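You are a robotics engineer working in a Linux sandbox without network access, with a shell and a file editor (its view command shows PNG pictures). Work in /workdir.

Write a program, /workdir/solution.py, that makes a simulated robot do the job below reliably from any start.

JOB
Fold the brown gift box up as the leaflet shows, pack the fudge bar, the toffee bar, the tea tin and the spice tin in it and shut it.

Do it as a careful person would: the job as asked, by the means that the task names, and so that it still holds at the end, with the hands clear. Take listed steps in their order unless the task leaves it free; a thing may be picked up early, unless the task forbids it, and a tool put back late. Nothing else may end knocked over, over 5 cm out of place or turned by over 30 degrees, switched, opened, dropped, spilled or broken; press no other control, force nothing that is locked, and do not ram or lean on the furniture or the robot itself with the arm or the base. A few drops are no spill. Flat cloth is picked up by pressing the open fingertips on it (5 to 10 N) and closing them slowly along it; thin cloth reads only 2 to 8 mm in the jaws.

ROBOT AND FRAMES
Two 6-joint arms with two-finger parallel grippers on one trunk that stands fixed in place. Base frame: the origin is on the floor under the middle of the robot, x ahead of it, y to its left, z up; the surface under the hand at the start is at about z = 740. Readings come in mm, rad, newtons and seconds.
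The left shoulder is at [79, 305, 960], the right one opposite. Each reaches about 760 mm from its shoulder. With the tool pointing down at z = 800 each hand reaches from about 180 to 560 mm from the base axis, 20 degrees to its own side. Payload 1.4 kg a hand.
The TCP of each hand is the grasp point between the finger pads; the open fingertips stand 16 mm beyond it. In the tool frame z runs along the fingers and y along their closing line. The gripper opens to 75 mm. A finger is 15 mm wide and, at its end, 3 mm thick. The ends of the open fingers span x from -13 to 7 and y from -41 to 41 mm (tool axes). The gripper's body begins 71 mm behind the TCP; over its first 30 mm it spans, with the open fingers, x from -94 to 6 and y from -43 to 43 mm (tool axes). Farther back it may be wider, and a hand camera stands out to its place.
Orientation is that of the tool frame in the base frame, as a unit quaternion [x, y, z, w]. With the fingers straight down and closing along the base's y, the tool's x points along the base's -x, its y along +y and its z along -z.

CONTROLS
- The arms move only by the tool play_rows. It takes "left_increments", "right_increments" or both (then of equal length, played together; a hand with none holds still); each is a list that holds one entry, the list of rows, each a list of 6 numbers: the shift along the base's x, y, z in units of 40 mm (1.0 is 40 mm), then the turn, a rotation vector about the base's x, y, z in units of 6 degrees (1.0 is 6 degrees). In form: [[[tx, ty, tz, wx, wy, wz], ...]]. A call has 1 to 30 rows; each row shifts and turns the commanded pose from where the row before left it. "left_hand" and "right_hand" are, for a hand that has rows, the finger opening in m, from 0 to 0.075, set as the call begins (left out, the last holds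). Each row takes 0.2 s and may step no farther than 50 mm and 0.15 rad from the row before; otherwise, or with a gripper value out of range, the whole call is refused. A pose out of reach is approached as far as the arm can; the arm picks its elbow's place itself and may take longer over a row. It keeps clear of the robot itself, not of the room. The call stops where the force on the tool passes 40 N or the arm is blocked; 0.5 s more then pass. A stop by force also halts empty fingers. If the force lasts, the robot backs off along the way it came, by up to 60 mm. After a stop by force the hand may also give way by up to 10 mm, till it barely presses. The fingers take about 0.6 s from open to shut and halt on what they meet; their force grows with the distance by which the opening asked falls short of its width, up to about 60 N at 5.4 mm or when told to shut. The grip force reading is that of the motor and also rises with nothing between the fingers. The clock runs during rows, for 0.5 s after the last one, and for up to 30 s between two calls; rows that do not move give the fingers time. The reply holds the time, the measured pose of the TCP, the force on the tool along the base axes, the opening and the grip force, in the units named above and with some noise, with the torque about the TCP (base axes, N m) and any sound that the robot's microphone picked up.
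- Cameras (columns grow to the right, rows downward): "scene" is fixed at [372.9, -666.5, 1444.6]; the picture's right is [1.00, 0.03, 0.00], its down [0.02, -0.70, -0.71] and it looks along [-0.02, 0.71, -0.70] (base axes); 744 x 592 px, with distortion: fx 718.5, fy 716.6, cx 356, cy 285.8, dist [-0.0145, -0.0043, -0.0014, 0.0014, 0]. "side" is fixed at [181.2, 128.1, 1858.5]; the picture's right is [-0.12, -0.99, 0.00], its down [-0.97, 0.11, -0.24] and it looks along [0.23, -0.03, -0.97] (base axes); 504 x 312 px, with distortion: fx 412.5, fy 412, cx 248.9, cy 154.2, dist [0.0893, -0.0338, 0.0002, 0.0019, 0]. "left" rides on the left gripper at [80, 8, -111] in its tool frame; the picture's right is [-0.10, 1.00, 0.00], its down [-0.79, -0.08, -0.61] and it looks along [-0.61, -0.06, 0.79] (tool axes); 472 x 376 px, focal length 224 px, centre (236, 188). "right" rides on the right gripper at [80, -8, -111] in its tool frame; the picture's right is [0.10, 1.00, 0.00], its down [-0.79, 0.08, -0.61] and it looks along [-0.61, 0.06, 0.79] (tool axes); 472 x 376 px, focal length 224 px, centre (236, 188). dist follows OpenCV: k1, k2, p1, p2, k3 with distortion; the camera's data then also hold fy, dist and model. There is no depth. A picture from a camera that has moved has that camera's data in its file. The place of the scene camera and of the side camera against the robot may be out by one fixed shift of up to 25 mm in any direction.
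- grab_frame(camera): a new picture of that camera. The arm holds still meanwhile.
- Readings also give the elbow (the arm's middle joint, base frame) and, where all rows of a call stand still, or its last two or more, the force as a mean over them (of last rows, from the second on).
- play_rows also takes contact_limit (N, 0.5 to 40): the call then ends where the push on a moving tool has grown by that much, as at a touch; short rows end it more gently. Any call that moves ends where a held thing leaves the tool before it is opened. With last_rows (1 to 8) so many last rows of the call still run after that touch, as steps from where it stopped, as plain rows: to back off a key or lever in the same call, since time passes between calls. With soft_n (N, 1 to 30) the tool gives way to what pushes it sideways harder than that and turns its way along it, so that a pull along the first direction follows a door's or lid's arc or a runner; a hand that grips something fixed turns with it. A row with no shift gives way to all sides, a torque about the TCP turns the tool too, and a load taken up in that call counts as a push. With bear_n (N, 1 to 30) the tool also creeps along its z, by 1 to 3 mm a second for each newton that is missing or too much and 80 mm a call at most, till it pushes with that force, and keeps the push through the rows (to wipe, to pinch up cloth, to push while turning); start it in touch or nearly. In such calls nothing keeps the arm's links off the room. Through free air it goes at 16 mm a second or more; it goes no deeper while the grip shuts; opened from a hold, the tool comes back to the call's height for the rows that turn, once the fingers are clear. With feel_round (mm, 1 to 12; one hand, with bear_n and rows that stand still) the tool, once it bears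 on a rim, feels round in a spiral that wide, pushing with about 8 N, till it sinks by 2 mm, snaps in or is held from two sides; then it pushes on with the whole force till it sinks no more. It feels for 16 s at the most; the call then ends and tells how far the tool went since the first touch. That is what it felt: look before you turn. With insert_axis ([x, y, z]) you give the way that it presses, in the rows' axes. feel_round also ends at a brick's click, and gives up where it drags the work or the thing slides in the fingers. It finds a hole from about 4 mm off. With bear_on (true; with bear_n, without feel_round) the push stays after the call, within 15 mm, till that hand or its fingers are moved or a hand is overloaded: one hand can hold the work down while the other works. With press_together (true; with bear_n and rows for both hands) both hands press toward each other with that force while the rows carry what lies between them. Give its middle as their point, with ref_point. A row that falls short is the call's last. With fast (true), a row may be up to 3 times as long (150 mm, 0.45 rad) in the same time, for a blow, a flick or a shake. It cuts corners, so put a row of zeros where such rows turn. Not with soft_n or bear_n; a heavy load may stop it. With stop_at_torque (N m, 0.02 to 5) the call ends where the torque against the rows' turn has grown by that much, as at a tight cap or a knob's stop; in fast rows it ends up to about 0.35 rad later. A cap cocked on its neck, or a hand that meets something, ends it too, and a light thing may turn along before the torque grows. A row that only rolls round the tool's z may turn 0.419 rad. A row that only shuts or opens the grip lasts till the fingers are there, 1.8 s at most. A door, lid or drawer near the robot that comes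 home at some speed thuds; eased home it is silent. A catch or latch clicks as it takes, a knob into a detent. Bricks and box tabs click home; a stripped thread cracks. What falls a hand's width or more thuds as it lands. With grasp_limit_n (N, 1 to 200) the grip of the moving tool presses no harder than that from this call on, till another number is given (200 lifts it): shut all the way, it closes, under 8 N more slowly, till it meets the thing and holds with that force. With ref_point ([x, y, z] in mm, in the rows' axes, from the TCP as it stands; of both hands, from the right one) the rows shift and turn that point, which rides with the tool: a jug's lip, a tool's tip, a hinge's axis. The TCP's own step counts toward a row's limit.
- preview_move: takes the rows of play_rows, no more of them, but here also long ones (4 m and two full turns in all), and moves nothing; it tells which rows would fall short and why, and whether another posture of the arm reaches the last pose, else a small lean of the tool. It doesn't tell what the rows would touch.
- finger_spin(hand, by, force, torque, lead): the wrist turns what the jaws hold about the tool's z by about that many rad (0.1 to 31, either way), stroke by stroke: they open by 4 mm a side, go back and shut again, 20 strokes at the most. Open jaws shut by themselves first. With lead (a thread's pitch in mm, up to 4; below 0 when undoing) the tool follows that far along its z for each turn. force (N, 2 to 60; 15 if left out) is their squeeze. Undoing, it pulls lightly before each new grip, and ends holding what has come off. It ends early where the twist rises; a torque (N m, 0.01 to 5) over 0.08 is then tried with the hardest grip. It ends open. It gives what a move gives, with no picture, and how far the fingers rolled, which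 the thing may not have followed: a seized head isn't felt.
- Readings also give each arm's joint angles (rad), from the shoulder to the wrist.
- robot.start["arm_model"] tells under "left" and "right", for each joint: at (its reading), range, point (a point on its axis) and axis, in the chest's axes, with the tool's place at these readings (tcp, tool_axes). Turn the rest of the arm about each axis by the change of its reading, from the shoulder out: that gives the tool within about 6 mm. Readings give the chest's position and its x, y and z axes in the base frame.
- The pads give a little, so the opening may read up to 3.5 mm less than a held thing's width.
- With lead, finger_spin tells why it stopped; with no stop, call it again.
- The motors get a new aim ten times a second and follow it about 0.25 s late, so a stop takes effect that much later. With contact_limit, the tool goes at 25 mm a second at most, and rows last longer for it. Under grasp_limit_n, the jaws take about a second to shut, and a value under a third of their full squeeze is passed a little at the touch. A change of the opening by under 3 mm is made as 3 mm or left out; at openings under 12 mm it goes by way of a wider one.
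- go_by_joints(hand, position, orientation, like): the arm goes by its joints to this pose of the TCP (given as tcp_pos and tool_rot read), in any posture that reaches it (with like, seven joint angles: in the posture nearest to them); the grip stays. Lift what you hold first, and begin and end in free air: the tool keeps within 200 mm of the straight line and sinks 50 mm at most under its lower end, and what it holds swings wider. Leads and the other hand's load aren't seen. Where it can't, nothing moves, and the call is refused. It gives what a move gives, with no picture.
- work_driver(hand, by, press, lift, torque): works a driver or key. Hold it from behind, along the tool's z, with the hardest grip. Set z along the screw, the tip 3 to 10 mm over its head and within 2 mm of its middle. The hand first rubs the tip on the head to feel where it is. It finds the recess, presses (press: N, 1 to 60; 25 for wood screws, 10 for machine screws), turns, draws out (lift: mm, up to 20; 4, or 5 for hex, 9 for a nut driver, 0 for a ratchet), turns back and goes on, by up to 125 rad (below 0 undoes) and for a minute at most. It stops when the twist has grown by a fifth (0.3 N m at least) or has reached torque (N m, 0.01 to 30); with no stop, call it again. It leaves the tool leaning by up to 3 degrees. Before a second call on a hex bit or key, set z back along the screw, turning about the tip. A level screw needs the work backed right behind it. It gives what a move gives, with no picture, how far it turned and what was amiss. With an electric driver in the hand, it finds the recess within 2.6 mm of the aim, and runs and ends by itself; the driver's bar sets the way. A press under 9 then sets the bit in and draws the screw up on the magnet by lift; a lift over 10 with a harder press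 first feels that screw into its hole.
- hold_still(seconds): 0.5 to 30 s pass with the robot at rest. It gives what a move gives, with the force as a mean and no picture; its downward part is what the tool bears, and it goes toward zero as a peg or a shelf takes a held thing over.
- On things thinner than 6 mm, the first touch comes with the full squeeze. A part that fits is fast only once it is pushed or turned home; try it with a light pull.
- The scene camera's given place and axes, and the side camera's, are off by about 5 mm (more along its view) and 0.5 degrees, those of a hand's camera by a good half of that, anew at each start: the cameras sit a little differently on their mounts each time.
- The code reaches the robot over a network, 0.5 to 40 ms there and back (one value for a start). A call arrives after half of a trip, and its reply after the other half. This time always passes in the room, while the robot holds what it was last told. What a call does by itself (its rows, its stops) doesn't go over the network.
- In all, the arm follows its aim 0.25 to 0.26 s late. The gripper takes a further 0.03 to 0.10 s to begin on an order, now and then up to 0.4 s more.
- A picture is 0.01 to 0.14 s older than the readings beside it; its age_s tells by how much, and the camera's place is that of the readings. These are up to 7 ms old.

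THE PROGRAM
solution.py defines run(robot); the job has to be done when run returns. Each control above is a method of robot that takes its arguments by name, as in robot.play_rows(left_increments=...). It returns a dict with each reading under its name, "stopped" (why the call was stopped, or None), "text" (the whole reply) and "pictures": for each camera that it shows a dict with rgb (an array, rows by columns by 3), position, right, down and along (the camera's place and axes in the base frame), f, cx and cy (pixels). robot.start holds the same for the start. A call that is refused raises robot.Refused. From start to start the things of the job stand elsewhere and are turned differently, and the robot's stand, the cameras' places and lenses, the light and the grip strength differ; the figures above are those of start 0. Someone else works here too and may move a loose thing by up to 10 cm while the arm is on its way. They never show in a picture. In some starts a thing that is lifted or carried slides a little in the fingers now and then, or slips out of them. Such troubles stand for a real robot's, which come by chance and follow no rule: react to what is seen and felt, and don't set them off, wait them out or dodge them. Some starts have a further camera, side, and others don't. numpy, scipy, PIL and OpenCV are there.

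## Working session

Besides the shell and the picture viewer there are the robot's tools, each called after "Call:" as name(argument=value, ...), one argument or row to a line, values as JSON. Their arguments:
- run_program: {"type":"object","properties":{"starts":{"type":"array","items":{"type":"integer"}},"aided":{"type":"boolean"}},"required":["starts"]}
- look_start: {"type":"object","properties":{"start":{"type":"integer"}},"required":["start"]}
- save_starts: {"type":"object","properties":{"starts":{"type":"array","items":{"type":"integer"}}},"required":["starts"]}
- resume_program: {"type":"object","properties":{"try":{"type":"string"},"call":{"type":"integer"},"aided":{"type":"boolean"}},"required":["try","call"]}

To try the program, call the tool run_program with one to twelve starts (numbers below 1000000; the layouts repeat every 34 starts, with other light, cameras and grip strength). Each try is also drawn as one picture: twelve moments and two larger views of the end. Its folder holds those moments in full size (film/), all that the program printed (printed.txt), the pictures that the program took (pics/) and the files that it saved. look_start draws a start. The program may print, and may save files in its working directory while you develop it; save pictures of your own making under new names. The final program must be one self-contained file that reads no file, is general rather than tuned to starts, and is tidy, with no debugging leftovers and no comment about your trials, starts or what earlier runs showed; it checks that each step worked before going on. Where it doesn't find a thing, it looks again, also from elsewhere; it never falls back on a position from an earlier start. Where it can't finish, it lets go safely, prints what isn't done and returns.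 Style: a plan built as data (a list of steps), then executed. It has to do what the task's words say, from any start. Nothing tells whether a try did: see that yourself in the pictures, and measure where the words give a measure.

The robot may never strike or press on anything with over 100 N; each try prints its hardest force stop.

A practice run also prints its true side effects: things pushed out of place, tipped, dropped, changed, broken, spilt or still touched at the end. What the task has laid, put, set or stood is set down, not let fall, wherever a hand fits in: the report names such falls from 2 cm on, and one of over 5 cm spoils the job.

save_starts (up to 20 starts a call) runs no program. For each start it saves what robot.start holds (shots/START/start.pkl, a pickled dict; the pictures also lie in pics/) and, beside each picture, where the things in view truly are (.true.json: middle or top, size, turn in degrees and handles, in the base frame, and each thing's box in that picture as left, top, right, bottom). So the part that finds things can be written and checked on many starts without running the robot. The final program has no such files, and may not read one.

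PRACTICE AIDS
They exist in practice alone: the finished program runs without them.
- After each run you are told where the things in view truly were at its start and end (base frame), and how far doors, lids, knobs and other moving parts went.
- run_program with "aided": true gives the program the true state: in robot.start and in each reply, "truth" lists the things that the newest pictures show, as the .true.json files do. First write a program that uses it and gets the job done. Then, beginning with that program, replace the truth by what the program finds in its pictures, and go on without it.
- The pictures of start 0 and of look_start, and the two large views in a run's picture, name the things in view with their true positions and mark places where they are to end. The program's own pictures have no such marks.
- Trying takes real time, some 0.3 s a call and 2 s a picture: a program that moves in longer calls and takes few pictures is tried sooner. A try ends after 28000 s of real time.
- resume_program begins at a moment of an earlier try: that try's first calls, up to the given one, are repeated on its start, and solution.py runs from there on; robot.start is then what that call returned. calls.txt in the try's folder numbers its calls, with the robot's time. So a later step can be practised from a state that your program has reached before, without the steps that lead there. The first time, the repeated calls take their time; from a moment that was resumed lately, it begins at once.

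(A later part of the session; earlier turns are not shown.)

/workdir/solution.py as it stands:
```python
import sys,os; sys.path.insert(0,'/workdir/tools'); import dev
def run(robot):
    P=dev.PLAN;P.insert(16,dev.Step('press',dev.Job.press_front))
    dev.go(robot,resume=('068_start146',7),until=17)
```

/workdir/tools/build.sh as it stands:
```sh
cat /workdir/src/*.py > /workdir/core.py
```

```bash
cd /workdir && sh tools/build.sh && cp core.py solution.py && wc -l solution.py && sed -n 1,420p solution.py
```

```text
1575 solution.py
"""Folds the gift box, packs the four sweets into it and shuts it. Lengths are in mm, angles in degrees."""
from collections import namedtuple
from contextlib import suppress
from itertools import product

import cv2
import numpy as np
from scipy.ndimage import gaussian_filter1d, map_coordinates, maximum_filter1d
from scipy.optimize import least_squares
from scipy.spatial.transform import Rotation

TABLE = 740.0
CARD = 2.7
UP = np.array([0.0, 0.0, 1.0])


class Trouble(Exception):
    """A step did not go as planned."""


def require(condition, complaint):
    if not condition:
        raise Trouble(complaint)


# ---------------------------------------------------------------- geometry

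def sin(angle):
    return np.sin(np.radians(angle))


def cos(angle):
    return np.cos(np.radians(angle))


def norm(vector):
    return np.linalg.norm(vector, axis=-1)


def unit(vector):
    vector = np.asarray(vector, float)
    return vector / (norm(vector)[..., None] + 1e-12)


def heading(vector):
    return np.degrees(np.arctan2(vector[1], vector[0]))


def turn(axis, angle):
    return Rotation.from_rotvec(unit(axis) * np.radians(angle)).as_matrix()


def frame(rotation=np.eye(3), origin=(0, 0, 0)):
    matrix = np.eye(4)
    matrix[:3, :3], matrix[:3, 3] = rotation, origin
    return matrix


def on_table(x, y, yaw):
    return frame(turn(UP, yaw), (x, y, TABLE))


def twist(values):
    return frame(Rotation.from_rotvec(np.radians(values[3:])).as_matrix(), values[:3])


def nudged(pose, values):
    """A pose slid along the table and turned on the spot."""
    return frame(turn(UP, values[2]) @ pose[:3, :3], pose[:3, 3] + (*values[:2], 0))


def inverse(matrix):
    return frame(matrix[:3, :3].T, -matrix[:3, :3].T @ matrix[:3, 3])


def place(matrix, points):
    return np.asarray(points, float) @ matrix[:3, :3].T + matrix[:3, 3]


def place_each(matrices, points):
    return np.einsum('nij,nj->ni', matrices[:, :3, :3], points) + matrices[:, :3, 3]


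def gap(first, second):
    """The shift and the rotation vector (rad) that lead from one pose to another."""
    return second[:3, 3] - first[:3, 3], Rotation.from_matrix(second[:3, :3] @ first[:3, :3].T).as_rotvec()


def between(first, second, share):
    shift, spin = gap(first, second)
    return frame(Rotation.from_rotvec(spin * share).as_matrix() @ first[:3, :3], first[:3, 3] + shift * share)


# ---------------------------------------------------------------- arms

TIP = np.array([-1.0, 0.0, 16.0])
JOINTS = [0, 1, 3, 4, 5, 6]
STIFFNESS = np.array([80.0, 85.0, 85.0, 15.0, 11.0, 11.0]) * 1000      # N mm / rad
FRICTION_LAG = np.radians([0.35, 0.75, 0.55, 0.5, 0.5, 0.4])
BACKLASH = np.radians([0.11, 0, 0, 0, 0, 0])
SAG = np.radians([0.06, 0.06, 0.09, 0.6, 0.4, 0.4]) / 1000                  # rad / N mm
STRAIGHTEST_ELBOW = np.radians(20)
BASE_LEAN = (-0.15, -0.65)
ERROR_SPREAD = np.r_[0.6, 0.8, 0.8, 2.5, 1.5, 2.5, [0.4] * 2, [2.0] * 3, [2.5] * 3, [0.25] * 3]
LINK_WEIGHTS = 9.81 * np.array([1.2, 1.0, 0.45, 0.4, 0.7])

Way = namedtuple('Way', 'pose wrench', defaults=[np.zeros(6)])


def way(site, point, tilt=0, lean=0, shift=0, force=(0, 0, 0), force_shift=0):
    """A pose of the fingertips, and the force they are to give, in a site's axes.

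    The jaws close along the site's x and the camera stands toward its y. A tilt points the fingers toward x,
    a lean brings the wrist toward y. The middle of the jaws lies by shift beside the point, the force by force_shift.
    """
    axes = site[:3, :3]
    z = axes @ (cos(lean) * sin(tilt), -sin(lean), -cos(lean) * cos(tilt))
    x = axes @ (sin(lean) * sin(tilt), cos(lean), -sin(lean) * cos(tilt))
    across = axes @ (cos(tilt), 0, sin(tilt))
    rotation = np.stack([x, np.cross(z, x), z], 1)
    push = axes @ np.asarray(force, float)
    lever = rotation @ TIP + across * (force_shift - shift)
    return Way(frame(rotation, place(site, point) + across * shift - rotation @ TIP), np.r_[push, np.cross(lever, push)])


def camera_pose(data):
    return frame(Rotation.from_matrix(np.stack([data['right'], data['down'], data['along']], 1)).as_matrix(), data['position'])


class Arm:
    """One soft arm: its kinematics, the error of its readings, and the commands that give a pose and a force."""

    def __init__(self, name, start):
        model, chest = start['arm_model'][name], np.array(start['chest position'])
        self.name, self.side = name, 1 if name == 'left' else -1
        self.zero = np.array(model['at'])[JOINTS]
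        self.limits = np.array(model['range'])[JOINTS].T
        self.limits[0, 2] = STRAIGHTEST_ELBOW
        self.points = np.array(model['point'])[JOINTS] + chest
        self.axes = unit(np.array(model['axis'])[JOINTS])
        self.tool = frame(Rotation.from_matrix(np.array(model['tool_axes']).T).as_matrix(), model['tcp'] + chest)
        self.base = np.array([*self.points[0, :2], TABLE])
        self.ahead = self.solve(way(on_table(410, 280 * self.side, 90), (0, 0, 60)).pose)
        self.bias, self.sense, self.sent = np.zeros(6), np.zeros(6), None
        self.assume(np.zeros(len(ERROR_SPREAD)))
        self.take(start)
        self.restart()
        self.camera = inverse(self.read) @ camera_pose(start['pictures'][name])

    def assume(self, errors):
        """Sets the joints' offsets, the lean of the base, the miss of the tool when it is straight ahead, and the camera's seat."""
        offsets, lean, miss, mount = np.split(errors * ERROR_SPREAD, (6, 8, 11))
        self.offsets, self.mount, self.stand = np.radians(offsets), twist(mount), twist([0, 0, 0, *lean + BASE_LEAN, 0])
        self.stand[:3, 3] = gap(self.true_pose(self.ahead), self.chain(self.ahead)[0])[0] + miss

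    def chain(self, joints):
        matrix, axes, points = np.eye(4), [], []
        turns = Rotation.from_rotvec(self.axes * (joints - self.zero)[:, None]).as_matrix()
        for axis, point, rotation in zip(self.axes, self.points, turns):
            axes.append(matrix[:3, :3] @ axis)
            points.append(place(matrix, point))
            matrix = matrix @ frame(rotation, point - rotation @ point)
        return matrix @ self.tool, np.array(axes), np.array(points)

    def jacobian(self, joints):
        pose, axes, points = self.chain(joints)
        return pose, np.vstack([np.cross(axes, pose[:3, 3] - points).T, axes.T])

    def solve(self, pose, joints=None):
        """The joint angles that give a pose, regardless of their limits, or None."""
        if joints is None:
            joints = np.array([-self.side * np.radians(heading(pose[:3, 3] - self.base)), 0.6, 1.4, 0.8, 1.57, 0.0])
        weights = np.array([1, 1, 1, 200, 200, 200.0])
        for _ in range(30):
            reached, jacobian = self.jacobian(joints)
            error = np.concatenate(gap(reached, pose)) * weights
            if norm(error) < 0.02:
                break
            jacobian = jacobian * weights[:, None]
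            step = np.linalg.solve(jacobian.T @ jacobian + 20 * np.eye(6), jacobian.T @ error)
            joints = joints + step * min(1, 0.4 / abs(step).max())
        return (joints + np.pi) % (2 * np.pi) - np.pi if norm(error) < 0.5 else None

    def flex(self, joints):
        """How far the links stand off their motors."""
        pose, axes, points = self.chain(joints)
        centres = np.array([*(points[1:4] + points[2:5]) / 2, points[5], place(pose, (-35, 0, -85))])
        levers = [LINK_WEIGHTS[max(j - 1, 0):] @ (centres[max(j - 1, 0):] - points[j]) for j in range(6)]
        return self.offsets - SAG * np.cross(axes, levers)[:, 2]

    def true_pose(self, joints, torques=0):
        return self.stand @ self.chain(joints + self.flex(joints) - SAG * torques)[0]

    def take(self, reply):
        self.read = frame(Rotation.from_quat(reply[self.name + '_tool_rot']).as_matrix(), reply[self.name + '_tcp_pos'])
        joints = np.array(reply[self.name + '_joint angles'])[JOINTS]
        exact = self.solve(self.read, joints)
        self.joints = (joints if exact is None else exact) - BACKLASH * self.sense
        self.width = reply[self.name + '_width']
        self.torques = np.zeros(6) if self.sent is None else STIFFNESS * (self.sent - self.joints)
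        self.pose = self.true_pose(self.joints, self.torques)

    def restart(self):
        """Plans on from where the arm stands."""
        self.pose = self.true_pose(self.joints)
        self.goal, self.command, self.aim, self.sense = Way(self.pose), self.read, self.joints, np.zeros(6)

    def trim(self):
        """In free air: learns by how much the joints tend to fall short of their aim."""
        self.bias = self.bias + 0.2 * np.clip(self.aim - self.joints, -0.015, 0.015)

    def tip(self, site):
        return place(inverse(site) @ self.pose, TIP)

    def posture(self, goal, near=None):
        """The motor angles at a goal and how far beyond them they have to be sent; None if it is out of reach."""
        links = self.solve(inverse(self.stand) @ goal.pose, near)
        if links is None:
            return None
        torques = self.jacobian(links)[1].T @ goal.wrench
        return links - self.flex(links) + SAG * torques, torques / STIFFNESS

    def room(self, joints, opening=75):
        """The least margin of a posture: degrees to a joint limit, or half the mm to the robot's chest."""
        body = [(x, y, z) for x in (-94, 6) for y in (-43, 43) for z in (-62, -95)]
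        body += [(x, sign * (opening / 2 + y), z) for x, y, z in ((0, 3, 16), (6, 26, -44), (-90, 26, -48)) for sign in (-1, 1)]
        balls = np.array([(*p, 0) for p in body] + [(-44, 0, -130, 32), (-44, 0, -190, 35), (80, 8 * self.side, -111, 25)])
        x, _, z = place(self.chain(joints)[0], balls[:, :3]).T
        chest = np.hypot(np.maximum(x - 150, 0), np.maximum(abs(z - 822) - 30, 0)) - balls[:, 3] - 15
        return min(np.degrees(np.minimum(joints - self.limits[0], self.limits[1] - joints)).min(), chest.min() / 2)

    def margin(self, goals, opening=75):
        """The least margin along some goals; below zero if one is out of reach."""
        least, near = np.inf, None
        for goal in goals:
            posture = self.posture(goal, near)
            if posture is None:
                return -100
            near = posture[0]
            least = min(least, self.room(near, opening), self.room(near + posture[1], opening))
        return least

    def around(self, pose):
        """A pose and more and more distant stand-ins for it, toward and away from the arm's base."""
        inward = unit((self.base - pose[:3, 3]) * (1, 1, 0))
        return [Way(frame(origin=inward * back) @ pose) for back in sorted(range(200, -100, -10), key=abs)]

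    def nearest(self, goal):
        """The goal nearest to one in free air that is within reach."""
        return next((each for each in self.around(goal.pose) if self.margin([each]) > 2.5), goal)

    def aloft(self, pose, height, near):
        """A posture over a pose, with the fingertips at least at a height over the table. The wrist may pitch."""
        for goal in self.around(frame(origin=UP * max(0, TABLE + height - place(pose, TIP)[2])) @ pose):
            posture = self.posture(goal, near)
            if posture:
                joints = np.clip(posture[0], self.limits[0] + 0.06, self.limits[1] - 0.06)
                if (abs(joints - posture[0]) < (0.05, 0.05, 0.02, 0.6, 0.05, 0.2)).all() and self.room(joints) > 1:
                    return joints
        raise Trouble(f'the {self.name} hand cannot reach')

    def advance(self, goal):
        """The row that takes the arm on to a goal close by."""
        posture = self.posture(goal, self.aim)
        require(posture and (abs(posture[0] - np.clip(posture[0], *self.limits)) < 0.03).all(), f'the {self.name} hand cannot reach')
        joints, load = posture
        self.sense = np.clip(self.sense + (joints - self.aim) / np.radians(0.15), -1, 1)
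        sent = np.clip(joints + load + self.sense * FRICTION_LAG + self.bias, self.limits[0] + 0.02, self.limits[1] - 0.02)
        command = self.chain(sent)[0]
        shift, spin = gap(self.command, command)
        self.goal, self.command, self.aim, self.sent = goal, command, joints, joints + load
        return np.r_[shift / 40, np.degrees(spin) / 6]


class Hands:
    """Plays paths on the robot."""

    def __init__(self, robot):
        self.robot, self.reply, self.heard = robot, robot.start, ''
        self.arms = [Arm(name, robot.start) for name in ('left', 'right')]

    def take(self, reply):
        self.reply = reply
        self.heard += reply['text'].partition('heard:')[2].partition('\n')[0]
        for arm in self.arms:
            arm.take(reply)

    def move(self, arm, goals=(), grip=None, step=20, swing=5, rest=0, **options):
        """Goes through the goals in straight lines, by at most step mm and swing degrees a row."""
        before, rows = (arm.goal, arm.command, arm.aim, arm.sense), []
        try:
            for goal in [goals] if isinstance(goals, Way) else goals:
                last = arm.goal
                shift, spin = gap(last.pose, goal.pose)
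                change = goal.wrench - last.wrench
                count = int(np.ceil(max(norm(shift) / step, np.degrees(norm(spin)) / swing, norm(change[:3]) / 9, 0.1) - 0.02))
                for share in np.arange(1, count + 1) / count:
                    row = arm.advance(Way(between(last.pose, goal.pose, share), last.wrench + change * share))
                    parts = int(max(norm(row[:3]) / 1.22, norm(row[3:]) / 1.4)) + 1
                    rows += [(row / parts).tolist()] * parts
        except Trouble:
            arm.goal, arm.command, arm.aim, arm.sense = before
            raise
        rows += [[0.0] * 6] * max(rest, not rows)
        if grip is not None:
            options = {arm.name + '_hand': min(grip, 75) / 1000, 'grasp_limit_n': 200, **options}
        for first in range(0, len(rows), 30):
            self.take(self.robot.play_rows(**{arm.name + '_increments': [rows[first:first + 30]]}, **options))
            if self.reply['stopped'] or 'out of reach' in self.reply['text']:
                for each in self.arms:
                    self.recover(each)
                raise Trouble(f'the {arm.name} hand was held up')

    def recover(self, arm):
        """Makes the robot's commanded pose known again after a move that fell short."""
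        here = arm.read
        try:
            self.take(self.robot.go_by_joints(hand=arm.name, position=here[:3, 3].tolist(),
                                              orientation=Rotation.from_matrix(here[:3, :3]).as_quat().tolist()))
        except self.robot.Refused:
            pass
        arm.restart()
        arm.command = here

    def travel(self, arm, goal, height=100, grip=None):
        """Rises to a height over the table, swings over by the joints and comes down to a goal in free air."""
        ends = arm.aloft(arm.goal.pose, height, arm.aim), arm.aloft(goal.pose, height, None)
        if arm.goal.wrench.any():
            self.move(arm, Way(arm.goal.pose))
        count = int(abs(ends[1] - ends[0]).max() / 0.35) + 2
        path = [Way(arm.true_pose(joints)) if arm.room(joints) > 1 else arm.nearest(Way(arm.true_pose(joints)))
                for joints in np.linspace(*ends, count)]
        if grip is not None and abs(grip - arm.width) > 4 and arm.goal.pose[2, 3] < TABLE + 80:
            self.move(arm, path.pop(0), step=38, swing=7.5)
        self.move(arm, [*path, goal], grip=grip, step=38, swing=7.5)
        if arm.width < 1 or arm.width > 72:
            arm.trim()


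# ---------------------------------------------------------------- the box and the sweets

Panel = namedtuple('Panel', 'parent crease out outline')
Sweet = namedtuple('Sweet', 'size round hues saturation')


def both_ways(*half):
    return [*half, *[(-x, y) for x, y in reversed(half)]]


def cut_blank():
    """The panels of the flat blank. Its axes: x across from the near to the far side, y from the front toward the lid."""
    panels = {
        'floor': Panel(None, (0, 0), (0, 1), both_ways((84, -79.1), (84, 79.1))),
        'front wall': Panel('floor', (0, -79.1), (0, -1), both_ways((84, -130.1), (84, -79.1))),
        'wall top': Panel('front wall', (0, -130.1), (0, -1), both_ways((81, -136.8), (81, -130.1))),
        'inner wall': Panel('wall top', (0, -136.8), (0, -1),
                            both_ways((28, -185.5), (29.5, -188.3), (61.5, -188.3), (63, -185.5), (79, -185.5), (81, -136.8))),
        'back wall': Panel('floor', (0, 79.1), (0, 1), both_ways((84, 79.1), (84, 130.1))),
        'lid': Panel('back wall', (0, 130.1), (0, 1), both_ways((79.5, 130.1), (79.5, 278.2))),
        'flap': Panel('lid', (0, 278.2), (0, 1), both_ways((74, 278.2), (63, 320))),
    }
    side = [(84, -75.8), (135.4, -75.8), (135.4, 75.8), (84, 75.8)]
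    ear = [(86, 75.8), (133, 75.8), (133, 114), (122, 133.5), (86, 133.5)]
    wing = [(79.5, 135), (86, 137), (96, 143), (105, 152), (114, 165), (122, 182), (122, 254), (79.5, 270)]
    for where, x in (('near', -1), ('far', 1)):
        panels[where + ' side'] = Panel('floor', (84 * x, 0), (x, 0), np.multiply(side, (x, 1)))
        panels[where + ' wing'] = Panel('lid', (79.5 * x, 0), (x, 0), np.multiply(wing, (x, 1)))
        for end, y in (('front', -1), ('back', 1)):
            panels[f'{where} {end} ear'] = Panel(where + ' side', (0, 75.8 * y), (0, y), np.multiply(ear, (x, y)))
    return panels


PANELS = cut_blank()
RIM_PITCH = 4.5
SWEETS = {
    'fudge bar': Sweet((44, 62, 22), False, (30, 55), 0.62),
    'toffee bar': Sweet((44, 62, 22), False, (-15, 17), 0.5),
    'tea tin': Sweet((51, 51, 23), True, (70, 170), 0.25),
    'spice tin': Sweet((51, 51, 23), True, (200, 245), 0.31),
}


def panel_poses(angles):
    poses = {None: frame(origin=UP * CARD / 2)}
    for name, panel in PANELS.items():
        rotation, pivot = turn((panel.out[1], -panel.out[0], 0), angles[name]), np.array([*panel.crease, 0])
        poses[name] = poses[panel.parent] @ frame(rotation, pivot - rotation @ pivot)
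    return np.array([poses[name] for name in PANELS])


def sample_rims():
    """Points along the edges of all panels, the edges' directions there, and the panels' numbers."""
    samples = []
    for number, panel in enumerate(PANELS.values()):
        corners = np.pad(np.array(panel.outline, float), ((0, 0), (0, 1)))
        for first, second in zip(corners, np.roll(corners, 1, 0)):
            count = int(norm(second - first) / RIM_PITCH)
            samples += [(first + (second - first) * (k + 0.5) / count, unit(second - first), number) for k in range(count)]
    return [np.array(column) for column in zip(*samples)]


RIM, RIM_WAY, RIM_PANEL = sample_rims()


# ---------------------------------------------------------------- seeing

Match = namedtuple('Match', 'box angles camera spread seen missed strain')
Sighting = namedtuple('Sighting', 'site misfit')
FOCUS = frame(origin=(0, 0, 180))
WORK_AREA = np.array(list(product(range(240, 700, 20), range(-400, 401, 20), [TABLE])))


class Picture:
    def __init__(self, data):
        self.rgb = data['rgb']
        self.focal, self.middle = np.array([data['f'], data.get('fy', data['f'])]), np.array([data['cx'], data['cy']]) - 0.5
        self.distortion = data.get('dist', np.zeros(5))
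        self.given = self.pose = camera_pose(data)
        self.play = (15, 0.5)
        smooth = cv2.GaussianBlur(self.rgb.astype(np.float32), (0, 0), 0.7)
```

Call:
run_program(
  starts=[224,225,226,227,228,229,230,231,232,233,234,235],
)

```text
start 224: the program ran to its end; ended at 873 s after 610 calls; force stops 0; side effects: none; picture: runs/073_start224/film.png
truly, at the start (base frame, mm): brown gift box middle [459.0, 28.0, 741.0], turned 48.0 degrees; fudge bar middle [487.0, 278.0, 751.0], turned -177.0 degrees; brown gift box inside top [458.0, 29.0, 743.0], turned 48.0 degrees; toffee bar middle [346.0, -325.0, 751.0], turned -19.0 degrees; tea tin middle [353.0, 413.0, 751.0], turned -144.0 degrees; spice tin middle [557.0, -270.0, 751.0], turned 8.0 degrees; brown gift box left side middle [386.0, -54.0, 741.0], turned to -0.0 degrees (shut 90.0, open 0.0); brown gift box lid middle [306.0, 164.0, 741.0], turned to -0.0 degrees (shut 90.0, open 0.0); brown gift box left back ear middle [308.0, 15.0, 741.0], turned to 0.0 degrees (shut 90.0, open 0.0); brown gift box left lid wing middle [238.0, 92.0, 741.0], turned to 0.0 degrees (shut 90.0, open 0.0); brown gift box lid flap middle [236.0, 227.0, 741.0], turned to 0.0 degrees (shut 90.0, open 0.0); brown gift box left front ear middle [464.0, -124.0, 741.0], turned to -0.0 degrees (shut 90.0, open 0.0); brown gift box back wall middle [381.0, 97.0, 741.0], turned to -0.0 degrees (shut 90.0, open 0.0); brown gift box right lid wing middle [370.0, 240.0, 741.0], turned to 0.0 degrees (shut 90.0, open 0.0); brown gift box right back ear middle [454.0, 179.0, 741.0], turned to 0.0 degrees (shut 90.0, open 0.0); brown gift box front wall middle [537.0, -42.0, 741.0], turned to -0.0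 degrees (shut 90.0, open 0.0)
truly, at the end (base frame, mm): brown gift box middle [387.0, -35.0, 741.0], turned 0.0 degrees; fudge bar middle [420.0, -4.0, 754.0], turned 89.0 degrees; brown gift box inside top [387.0, -33.0, 743.0], turned 0.0 degrees; toffee bar middle [349.0, -62.0, 754.0], turned 90.0 degrees; tea tin middle [350.0, 1.0, 754.0], turned 100.0 degrees; spice tin middle [423.0, -68.0, 754.0], turned 96.0 degrees; brown gift box wall top middle [387.0, -111.0, 793.0], turned to 88.8 degrees (shut 90.0, open 0.0); brown gift box left front ear middle [332.0, -110.0, 767.0], turned to 89.6 degrees (shut 90.0, open 0.0); brown gift box front wall middle [387.0, -114.0, 767.0], turned to 89.4 degrees (shut 90.0, open 0.0); brown gift box inner wall middle [387.0, -107.0, 768.0], turned to 90.4 degrees (shut 90.0, open 0.0); brown gift box lid flap middle [387.0, -102.0, 773.0], turned to 87.7 degrees (shut 90.0, open 0.0); brown gift box right front ear middle [441.0, -111.0, 767.0], turned to 89.6 degrees (shut 90.0, open 0.0); brown gift box left back ear middle [332.0, 42.0, 767.0], turned to 89.5 degrees (shut 90.0, open 0.0); brown gift box back wall middle [388.0, 45.0, 767.0], turned to 87.5 degrees (shut 90.0, open 0.0); brown gift box lid middle [387.0, -28.0, 793.0], turned to 91.9 degrees (shut 90.0, open 0.0); brown gift box left lid wing middle [309.0, -30.0, 774.0], turned to 92.9 degrees (shut 90.0, open 0.0)
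truly, parts that move: brown gift box left side turns from 90 (shut) to 0 (open) degrees: -0 at the start, -0 to 159.9 on the way, 90.3 at the end; brown gift box lid turns from 90 (shut) to 0 (open) degrees: -0 at the start, -1.2 to 92.3 on the way, 91.9 at the end; brown gift box left back ear turns from 90 (shut) to 0 (open) degrees: 0 at the start, -74.2 to 169 on the way, 89.5 at the end; brown gift box left lid wing turns from 90 (shut) to 0 (open) degrees: 0 at the start, 0 to 172 on the way, 92.9 at the end; brown gift box lid flap turns from 90 (shut) to 0 (open) degrees: 0 at the start, 0 to 130.8 on the way, 87.7 at the end; brown gift box left front ear turns from 90 (shut) to 0 (open) degrees: -0 at the start, -74.3 to 171.3 on the way, 89.6 at the end; brown gift box back wall turns from 90 (shut) to 0 (open) degrees: -0 at the start, -1.8 to 90.5 on the way, 87.5 at the end; brown gift box right lid wing turns from 90 (shut) to 0 (open) degrees: 0 at the start, 0 to 172 on the way, 92.4 at the end
The box is folded, packed and shut.

start 225: the program ran to its end; ended at 844 s after 579 calls; force stops 0; side effects: none; picture: runs/073_start225/film.png
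truly, at the start (base frame, mm): brown gift box middle [532.0, 31.0, 741.0], turned 156.0 degrees; fudge bar middle [437.0, 340.0, 751.0], turned 154.0 degrees; brown gift box inside top [532.0, 30.0, 743.0], turned 156.0 degrees; toffee bar middle [411.0, -438.0, 751.0], turned -11.0 degrees; tea tin middle [367.0, 173.0, 751.0], turned -14.0 degrees; spice tin middle [700.0, -419.0, 751.0], turned 41.0 degrees; brown gift box right back ear middle [390.0, -20.0, 741.0], turned to 0.0 degrees (shut 90.0, open 0.0); brown gift box right side middle [432.0, 75.0, 741.0], turned to -0.0 degrees (shut 90.0, open 0.0); brown gift box right front ear middle [474.0, 171.0, 741.0], turned to -0.0 degrees (shut 90.0, open 0.0); brown gift box right lid wing middle [359.0, -119.0, 741.0], turned to 0.0 degrees (shut 90.0, open 0.0); brown gift box back wall middle [490.0, -65.0, 741.0], turned to -0.0 degrees (shut 90.0, open 0.0); brown gift box lid flap middle [412.0, -243.0, 741.0], turned to 0.0 degrees (shut 90.0, open 0.0); brown gift box lid middle [451.0, -156.0, 741.0], turned to 0.0 degrees (shut 90.0, open 0.0); brown gift box front wall middle [575.0, 127.0, 741.0], turned to -0.0 degrees (shut 90.0, open 0.0); brown gift box wall top middle [586.0, 154.0, 741.0], turned to -0.0 degrees (shut 90.0, open 0.0); brown gift box inner wall middle [598.0, 180.0, 741.0], turned to -0.0 degrees (shut 90.0, open 0.0)
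truly, at the end (base frame, mm): brown gift box middle [385.0, 35.0, 741.0], turned 180.0 degrees; fudge bar middle [347.0, 63.0, 754.0], turned 90.0 degrees; brown gift box inside top [385.0, 33.0, 743.0], turned 180.0 degrees; toffee bar middle [415.0, -4.0, 754.0], turned 90.0 degrees; spice tin middle [345.0, -8.0, 754.0], turned 151.0 degrees; brown gift box wall top middle [385.0, 111.0, 793.0], turned to 89.0 degrees (shut 90.0, open 0.0); brown gift box front wall middle [385.0, 114.0, 767.0], turned to 89.4 degrees (shut 90.0, open 0.0); brown gift box lid flap middle [385.0, 103.0, 774.0], turned to 88.0 degrees (shut 90.0, open 0.0); brown gift box inner wall middle [385.0, 107.0, 767.0], turned to 90.2 degrees (shut 90.0, open 0.0); brown gift box left front ear middle [440.0, 111.0, 767.0], turned to 89.6 degrees (shut 90.0, open 0.0); brown gift box right back ear middle [329.0, -41.0, 767.0], turned to 89.4 degrees (shut 90.0, open 0.0); brown gift box back wall middle [385.0, -45.0, 767.0], turned to 87.4 degrees (shut 90.0, open 0.0); brown gift box lid middle [385.0, 28.0, 794.0], turned to 91.6 degrees (shut 90.0, open 0.0); brown gift box right lid wing middle [306.0, 32.0, 774.0], turned to 92.6 degrees (shut 90.0, open 0.0); brown gift box right side middle [301.0, 35.0, 767.0], turned to 89.5 degrees (shut 90.0, open 0.0); brown gift box left back ear middle [440.0, -41.0, 767.0], turned to 89.4 degrees (shut 90.0, open 0.0)
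truly, parts that move: brown gift box right back ear turns from 90 (shut) to 0 (open) degrees: 0 at the start, -76.8 to 171.9 on the way, 89.4 at the end; brown gift box right side turns from 90 (shut) to 0 (open) degrees: -0 at the start, -0 to 160.7 on the way, 89.5 at the end; brown gift box right front ear turns from 90 (shut) to 0 (open) degrees: -0 at the start, -76.8 to 167.9 on the way, 89.6 at the end; brown gift box right lid wing turns from 90 (shut) to 0 (open) degrees: 0 at the start, 0 to 172 on the way, 92.6 at the end; brown gift box back wall turns from 90 (shut) to 0 (open) degrees: -0 at the start, -1.8 to 90.5 on the way, 87.4 at the end; brown gift box lid flap turns from 90 (shut) to 0 (open) degrees: 0 at the start, 0 to 134.6 on the way, 88 at the end; brown gift box lid turns from 90 (shut) to 0 (open) degrees: 0 at the start, -1.3 to 92.1 on the way, 91.6 at the end; brown gift box front wall turns from 90 (shut) to 0 (open) degrees: -0 at the start, -0 to 90.5 on the way, 89.4 at the end
The box is folded, packed and shut.

start 226: the program ran to its end; ended at 914 s after 599 calls; force stops 0; side effects: none; picture: runs/073_start226/film.png
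truly, at the start (base frame, mm): brown gift box middle [440.0, 134.0, 741.0], turned -6.0 degrees; fudge bar middle [446.0, 559.0, 751.0], turned 51.0 degrees; brown gift box inside top [440.0, 136.0, 743.0], turned -6.0 degrees; toffee bar middle [464.0, -282.0, 751.0], turned 106.0 degrees; tea tin middle [564.0, 519.0, 751.0], turned 170.0 degrees; spice tin middle [589.0, -372.0, 751.0], turned 139.0 degrees; brown gift box left back ear middle [342.0, 250.0, 741.0], turned to 0.0 degrees (shut 90.0, open 0.0); brown gift box left lid wing middle [364.0, 351.0, 741.0], turned to 0.0 degrees (shut 90.0, open 0.0); brown gift box inner wall middle [422.0, -27.0, 741.0], turned to -0.0 degrees (shut 90.0, open 0.0); brown gift box left side middle [331.0, 146.0, 741.0], turned to -0.0 degrees (shut 90.0, open 0.0); brown gift box left front ear middle [320.0, 42.0, 741.0], turned to -0.0 degrees (shut 90.0, open 0.0); brown gift box wall top middle [425.0, 2.0, 741.0], turned to -0.0 degrees (shut 90.0, open 0.0); brown gift box back wall middle [451.0, 239.0, 741.0], turned to -0.0 degrees (shut 90.0, open 0.0); brown gift box front wall middle [428.0, 30.0, 741.0], turned to -0.0 degrees (shut 90.0, open 0.0); brown gift box lid middle [462.0, 338.0, 741.0], turned to 0.0 degrees (shut 90.0, open 0.0); brown gift box right front ear middle [537.0, 18.0, 741.0], turned to -0.0 degrees (shut 90.0, open 0.0)
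truly, at the end (base frame, mm): brown gift box middle [386.0, -35.0, 741.0], turned 0.0 degrees; fudge bar middle [421.0, 6.0, 754.0], turned -90.0 degrees; brown gift box inside top [386.0, -33.0, 743.0], turned 0.0 degrees; toffee bar middle [347.0, -61.0, 754.0], turned -90.0 degrees; tea tin middle [350.0, 10.0, 754.0], turned 52.0 degrees; spice tin middle [420.0, -66.0, 754.0], turned -118.0 degrees; brown gift box wall top middle [386.0, -111.0, 793.0], turned to 90.0 degrees (shut 90.0, open 0.0); brown gift box left front ear middle [331.0, -110.0, 767.0], turned to 89.6 degrees (shut 90.0, open 0.0); brown gift box front wall middle [386.0, -114.0, 767.0], turned to 89.4 degrees (shut 90.0, open 0.0); brown gift box lid flap middle [386.0, -103.0, 774.0], turned to 88.1 degrees (shut 90.0, open 0.0); brown gift box inner wall middle [386.0, -107.0, 767.0], turned to 89.2 degrees (shut 90.0, open 0.0); brown gift box right front ear middle [440.0, -111.0, 767.0], turned to 89.6 degrees (shut 90.0, open 0.0); brown gift box left back ear middle [331.0, 41.0, 767.0], turned to 89.5 degrees (shut 90.0, open 0.0); brown gift box back wall middle [386.0, 45.0, 767.0], turned to 87.4 degrees (shut 90.0, open 0.0); brown gift box lid middle [386.0, -28.0, 794.0], turned to 91.5 degrees (shut 90.0, open 0.0); brown gift box left lid wing middle [307.0, -31.0, 774.0], turned to 92.7 degrees (shut 90.0, open 0.0)
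truly, parts that move: brown gift box left back ear turns from 90 (shut) to 0 (open) degrees: 0 at the start, -61.2 to 170.9 on the way, 89.5 at the end; brown gift box left lid wing turns from 90 (shut) to 0 (open) degrees: 0 at the start, 0 to 172 on the way, 92.7 at the end; brown gift box inner wall turns from 90 (shut) to 0 (open) degrees: -0 at the start, -0 to 109.6 on the way, 89.2 at the end; brown gift box left side turns from 90 (shut) to 0 (open) degrees: -0 at the start, -0 to 156.5 on the way, 90.2 at the end; brown gift box left front ear turns from 90 (shut) to 0 (open) degrees: -0 at the start, -61.3 to 172 on the way, 89.6 at the end; brown gift box wall top turns from 90 (shut) to 0 (open) degrees: -0 at the start, -0 to 98 on the way, 90 at the end; brown gift box back wall turns from 90 (shut) to 0 (open) degrees: -0 at the start, -1.9 to 90.5 on the way, 87.4 at the end; brown gift box front wall turns from 90 (shut) to 0 (open) degrees: -0 at the start, -0 to 90.5 on the way, 89.4 at the end
shut the lid: a wing does not go in
The box is folded, packed and shut.

start 227: the program ran to its end; ended at 921 s after 626 calls; force stops 0; side effects: none; picture: runs/073_start227/film.png
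truly, at the start (base frame, mm): brown gift box middle [448.0, -107.0, 741.0], turned 131.0 degrees; fudge bar middle [370.0, 169.0, 751.0], turned -172.0 degrees; brown gift box inside top [447.0, -108.0, 743.0], turned 131.0 degrees; toffee bar middle [633.0, -474.0, 751.0], turned 67.0 degrees; tea tin middle [560.0, 312.0, 751.0], turned -5.0 degrees; spice tin middle [479.0, -371.0, 751.0], turned -34.0 degrees; brown gift box lid flap middle [222.0, -303.0, 741.0], turned to 0.0 degrees (shut 90.0, open 0.0); brown gift box left lid wing middle [356.0, -318.0, 741.0], turned to 0.0 degrees (shut 90.0, open 0.0); brown gift box lid middle [294.0, -241.0, 741.0], turned to 0.0 degrees (shut 90.0, open 0.0); brown gift box left back ear middle [441.0, -258.0, 741.0], turned to 0.0 degrees (shut 90.0, open 0.0); brown gift box right lid wing middle [226.0, -168.0, 741.0], turned to 0.0 degrees (shut 90.0, open 0.0); brown gift box back wall middle [369.0, -176.0, 741.0], turned to -0.0 degrees (shut 90.0, open 0.0)
truly, at the end (base frame, mm): brown gift box middle [385.0, 32.0, 741.0], turned -180.0 degrees; fudge bar middle [349.0, 59.0, 754.0], turned 90.0 degrees; brown gift box inside top [385.0, 30.0, 743.0], turned -180.0 degrees; toffee bar middle [423.0, -2.0, 754.0], turned -90.0 degrees; tea tin middle [422.0, 64.0, 754.0], turned -102.0 degrees; spice tin middle [352.0, -11.0, 754.0], turned 46.0 degrees; brown gift box wall top middle [385.0, 108.0, 793.0], turned to 89.0 degrees (shut 90.0, open 0.0); brown gift box right front ear middle [330.0, 107.0, 767.0], turned to 89.6 degrees (shut 90.0, open 0.0); brown gift box front wall middle [385.0, 111.0, 767.0], turned to 89.4 degrees (shut 90.0, open 0.0); brown gift box lid flap middle [385.0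, 100.0, 774.0], turned to 87.9 degrees (shut 90.0, open 0.0); brown gift box inner wall middle [385.0, 104.0, 767.0], turned to 90.2 degrees (shut 90.0, open 0.0); brown gift box left front ear middle [440.0, 108.0, 767.0], turned to 89.6 degrees (shut 90.0, open 0.0); brown gift box right back ear middle [331.0, -44.0, 767.0], turned to 89.5 degrees (shut 90.0, open 0.0); brown gift box back wall middle [386.0, -48.0, 767.0], turned to 87.5 degrees (shut 90.0, open 0.0); brown gift box lid middle [386.0, 25.0, 794.0], turned to 91.7 degrees (shut 90.0, open 0.0); brown gift box right lid wing middle [307.0, 28.0, 774.0], turned to 94.0 degrees (shut 90.0, open 0.0)
truly, parts that move: brown gift box lid flap turns from 90 (shut) to 0 (open) degrees: 0 at the start, 0 to 134.6 on the way, 87.9 at the end; brown gift box left lid wing turns from 90 (shut) to 0 (open) degrees: 0 at the start, 0 to 172 on the way, 93 at the end; brown gift box lid turns from 90 (shut) to 0 (open) degrees: 0 at the start, -2.4 to 92.1 on the way, 91.7 at the end; brown gift box left back ear turns from 90 (shut) to 0 (open) degrees: 0 at the start, -77.4 to 169 on the way, 89.4 at the end; brown gift box right lid wing turns from 90 (shut) to 0 (open) degrees: 0 at the start, 0 to 172 on the way, 94 at the end; brown gift box back wall turns from 90 (shut) to 0 (open) degrees: -0 at the start, -1.9 to 90.5 on the way, 87.5 at the end; brown gift box right front ear turns from 90 (shut) to 0 (open) degrees: -0 at the start, -76.8 to 170 on the way, 89.6 at the end; brown gift box right side turns from 90 (shut) to 0 (open) degrees: 0 at the start, 0 to 160.6 on the way, 90.3 at the end
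fold the near side up: the right hand was held up
pack the spice tin: the right hand was held up
The box is folded, packed and shut.

start 228: the program ran to its end; ended at 923 s after 620 calls; force stops 0; side effects: none; picture: runs/073_start228/film.png
truly, at the start (base frame, mm): brown gift box middle [443.0, -66.0, 741.0], turned -18.0 degrees; fudge bar middle [248.0, 272.0, 751.0], turned -61.0 degrees; brown gift box inside top [443.0, -64.0, 743.0], turned -18.0 degrees; toffee bar middle [227.0, 3.0, 751.0], turned -20.0 degrees; tea tin middle [239.0, 129.0, 751.0], turned 6.0 degrees; spice tin middle [408.0, -312.0, 751.0], turned 38.0 degrees; brown gift box left lid wing middle [411.0, 162.0, 741.0], turned to 0.0 degrees (shut 90.0, open 0.0); brown gift box left back ear middle [370.0, 67.0, 741.0], turned to 0.0 degrees (shut 90.0, open 0.0); brown gift box lid middle [504.0, 129.0, 741.0], turned to 0.0 degrees (shut 90.0, open 0.0); brown gift box left front ear middle [307.0, -133.0, 741.0], turned to -0.0 degrees (shut 90.0, open 0.0); brown gift box back wall middle [474.0, 34.0, 741.0], turned to -0.0 degrees (shut 90.0, open 0.0); brown gift box lid flap middle [533.0, 220.0, 741.0], turned to 0.0 degrees (shut 90.0, open 0.0); brown gift box left side middle [338.0, -32.0, 741.0], turned to -0.0 degrees (shut 90.0, open 0.0); brown gift box front wall middle [411.0, -165.0, 741.0], turned to -0.0 degrees (shut 90.0, open 0.0); brown gift box wall top middle [402.0, -193.0, 741.0], turned to -0.0 degrees (shut 90.0, open 0.0); brown gift box inner wall middle [394.0, -220.0, 741.0], turned to -0.0 degrees (shut 90.0, open 0.0)
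truly, at the end (base frame, mm): brown gift box middle [383.0, -30.0, 741.0], turned 0.0 degrees; fudge bar middle [417.0, 3.0, 754.0], turned -90.0 degrees; brown gift box inside top [383.0, -29.0, 743.0], turned 0.0 degrees; toffee bar middle [346.0, -54.0, 754.0], turned -90.0 degrees; tea tin middle [347.0, 9.0, 754.0], turned -38.0 degrees; spice tin middle [418.0, -65.0, 754.0], turned 127.0 degrees; brown gift box wall top middle [382.0, -106.0, 793.0], turned to 89.4 degrees (shut 90.0, open 0.0); brown gift box left front ear middle [328.0, -106.0, 767.0], turned to 89.6 degrees (shut 90.0, open 0.0); brown gift box front wall middle [382.0, -110.0, 767.0], turned to 89.4 degrees (shut 90.0, open 0.0); brown gift box inner wall middle [382.0, -103.0, 767.0], turned to 89.8 degrees (shut 90.0, open 0.0); brown gift box lid flap middle [382.0, -98.0, 773.0], turned to 87.8 degrees (shut 90.0, open 0.0); brown gift box left back ear middle [328.0, 46.0, 767.0], turned to 89.5 degrees (shut 90.0, open 0.0); brown gift box back wall middle [383.0, 50.0, 767.0], turned to 87.5 degrees (shut 90.0, open 0.0); brown gift box lid middle [383.0, -23.0, 793.0], turned to 91.8 degrees (shut 90.0, open 0.0); brown gift box left lid wing middle [304.0, -26.0, 774.0], turned to 92.9 degrees (shut 90.0, open 0.0); brown gift box left side middle [299.0, -30.0, 767.0], turned to 90.6 degrees (shut 90.0, open 0.0)
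truly, parts that move: brown gift box left lid wing turns from 90 (shut) to 0 (open) degrees: 0 at the start, 0 to 172 on the way, 92.9 at the end; brown gift box left back ear turns from 90 (shut) to 0 (open) degrees: 0 at the start, -77.4 to 171.8 on the way, 89.5 at the end; brown gift box lid turns from 90 (shut) to 0 (open) degrees: 0 at the start, -2 to 92.1 on the way, 91.8 at the end; brown gift box left front ear turns from 90 (shut) to 0 (open) degrees: -0 at the start, -77.5 to 169.9 on the way, 89.6 at the end; brown gift box back wall turns from 90 (shut) to 0 (open) degrees: -0 at the start, -1.8 to 90.5 on the way, 87.5 at the end; brown gift box lid flap turns from 90 (shut) to 0 (open) degrees: 0 at the start, 0 to 134.2 on the way, 87.8 at the end; brown gift box left side turns from 90 (shut) to 0 (open) degrees: -0 at the start, -0 to 160.9 on the way, 90.6 at the end; brown gift box front wall turns from 90 (shut) to 0 (open) degrees: -0 at the start, -0 to 90.5 on the way, 89.4 at the end
lock the front wall: the right hand was held up
The box is folded, packed and shut.

start 229: the program ran to its end; ended at 857 s after 589 calls; force stops 1, the hardest at 40 N; side effects: none; picture: runs/073_start229/film.png
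truly, at the start (base frame, mm): brown gift box middle [471.0, -63.0, 741.0], turned 176.0 degrees; fudge bar middle [666.0, 297.0, 751.0], turned -76.0 degrees; brown gift box inside top [471.0, -65.0, 743.0], turned 176.0 degrees; toffee bar middle [664.0, -343.0, 751.0], turned -43.0 degrees; tea tin middle [347.0, 211.0, 751.0], turned 9.0 degrees; spice tin middle [379.0, -465.0, 751.0], turned -28.0 degrees; brown gift box right lid wing middle [357.0, -263.0, 741.0], turned to 0.0 degrees (shut 90.0, open 0.0); brown gift box right back ear middle [354.0, -159.0, 741.0], turned to 0.0 degrees (shut 90.0, open 0.0); brown gift box lid middle [456.0, -267.0, 741.0], turned to 0.0 degrees (shut 90.0, open 0.0); brown gift box back wall middle [463.0, -168.0, 741.0], turned to -0.0 degrees (shut 90.0, open 0.0); brown gift box right front ear middle [370.0, 50.0, 741.0], turned to -0.0 degrees (shut 90.0, open 0.0); brown gift box right side middle [362.0, -55.0, 741.0], turned to -0.0 degrees (shut 90.0, open 0.0); brown gift box lid flap middle [449.0, -362.0, 741.0], turned to 0.0 degrees (shut 90.0, open 0.0); brown gift box left lid wing middle [554.0, -278.0, 741.0], turned to 0.0 degrees (shut 90.0, open 0.0); brown gift box front wall middle [479.0, 41.0, 741.0], turned to -0.0 degrees (shut 90.0, open 0.0); brown gift box wall top middle [481.0, 70.0, 741.0], turned to -0.0 degrees (shut 90.0, open 0.0)
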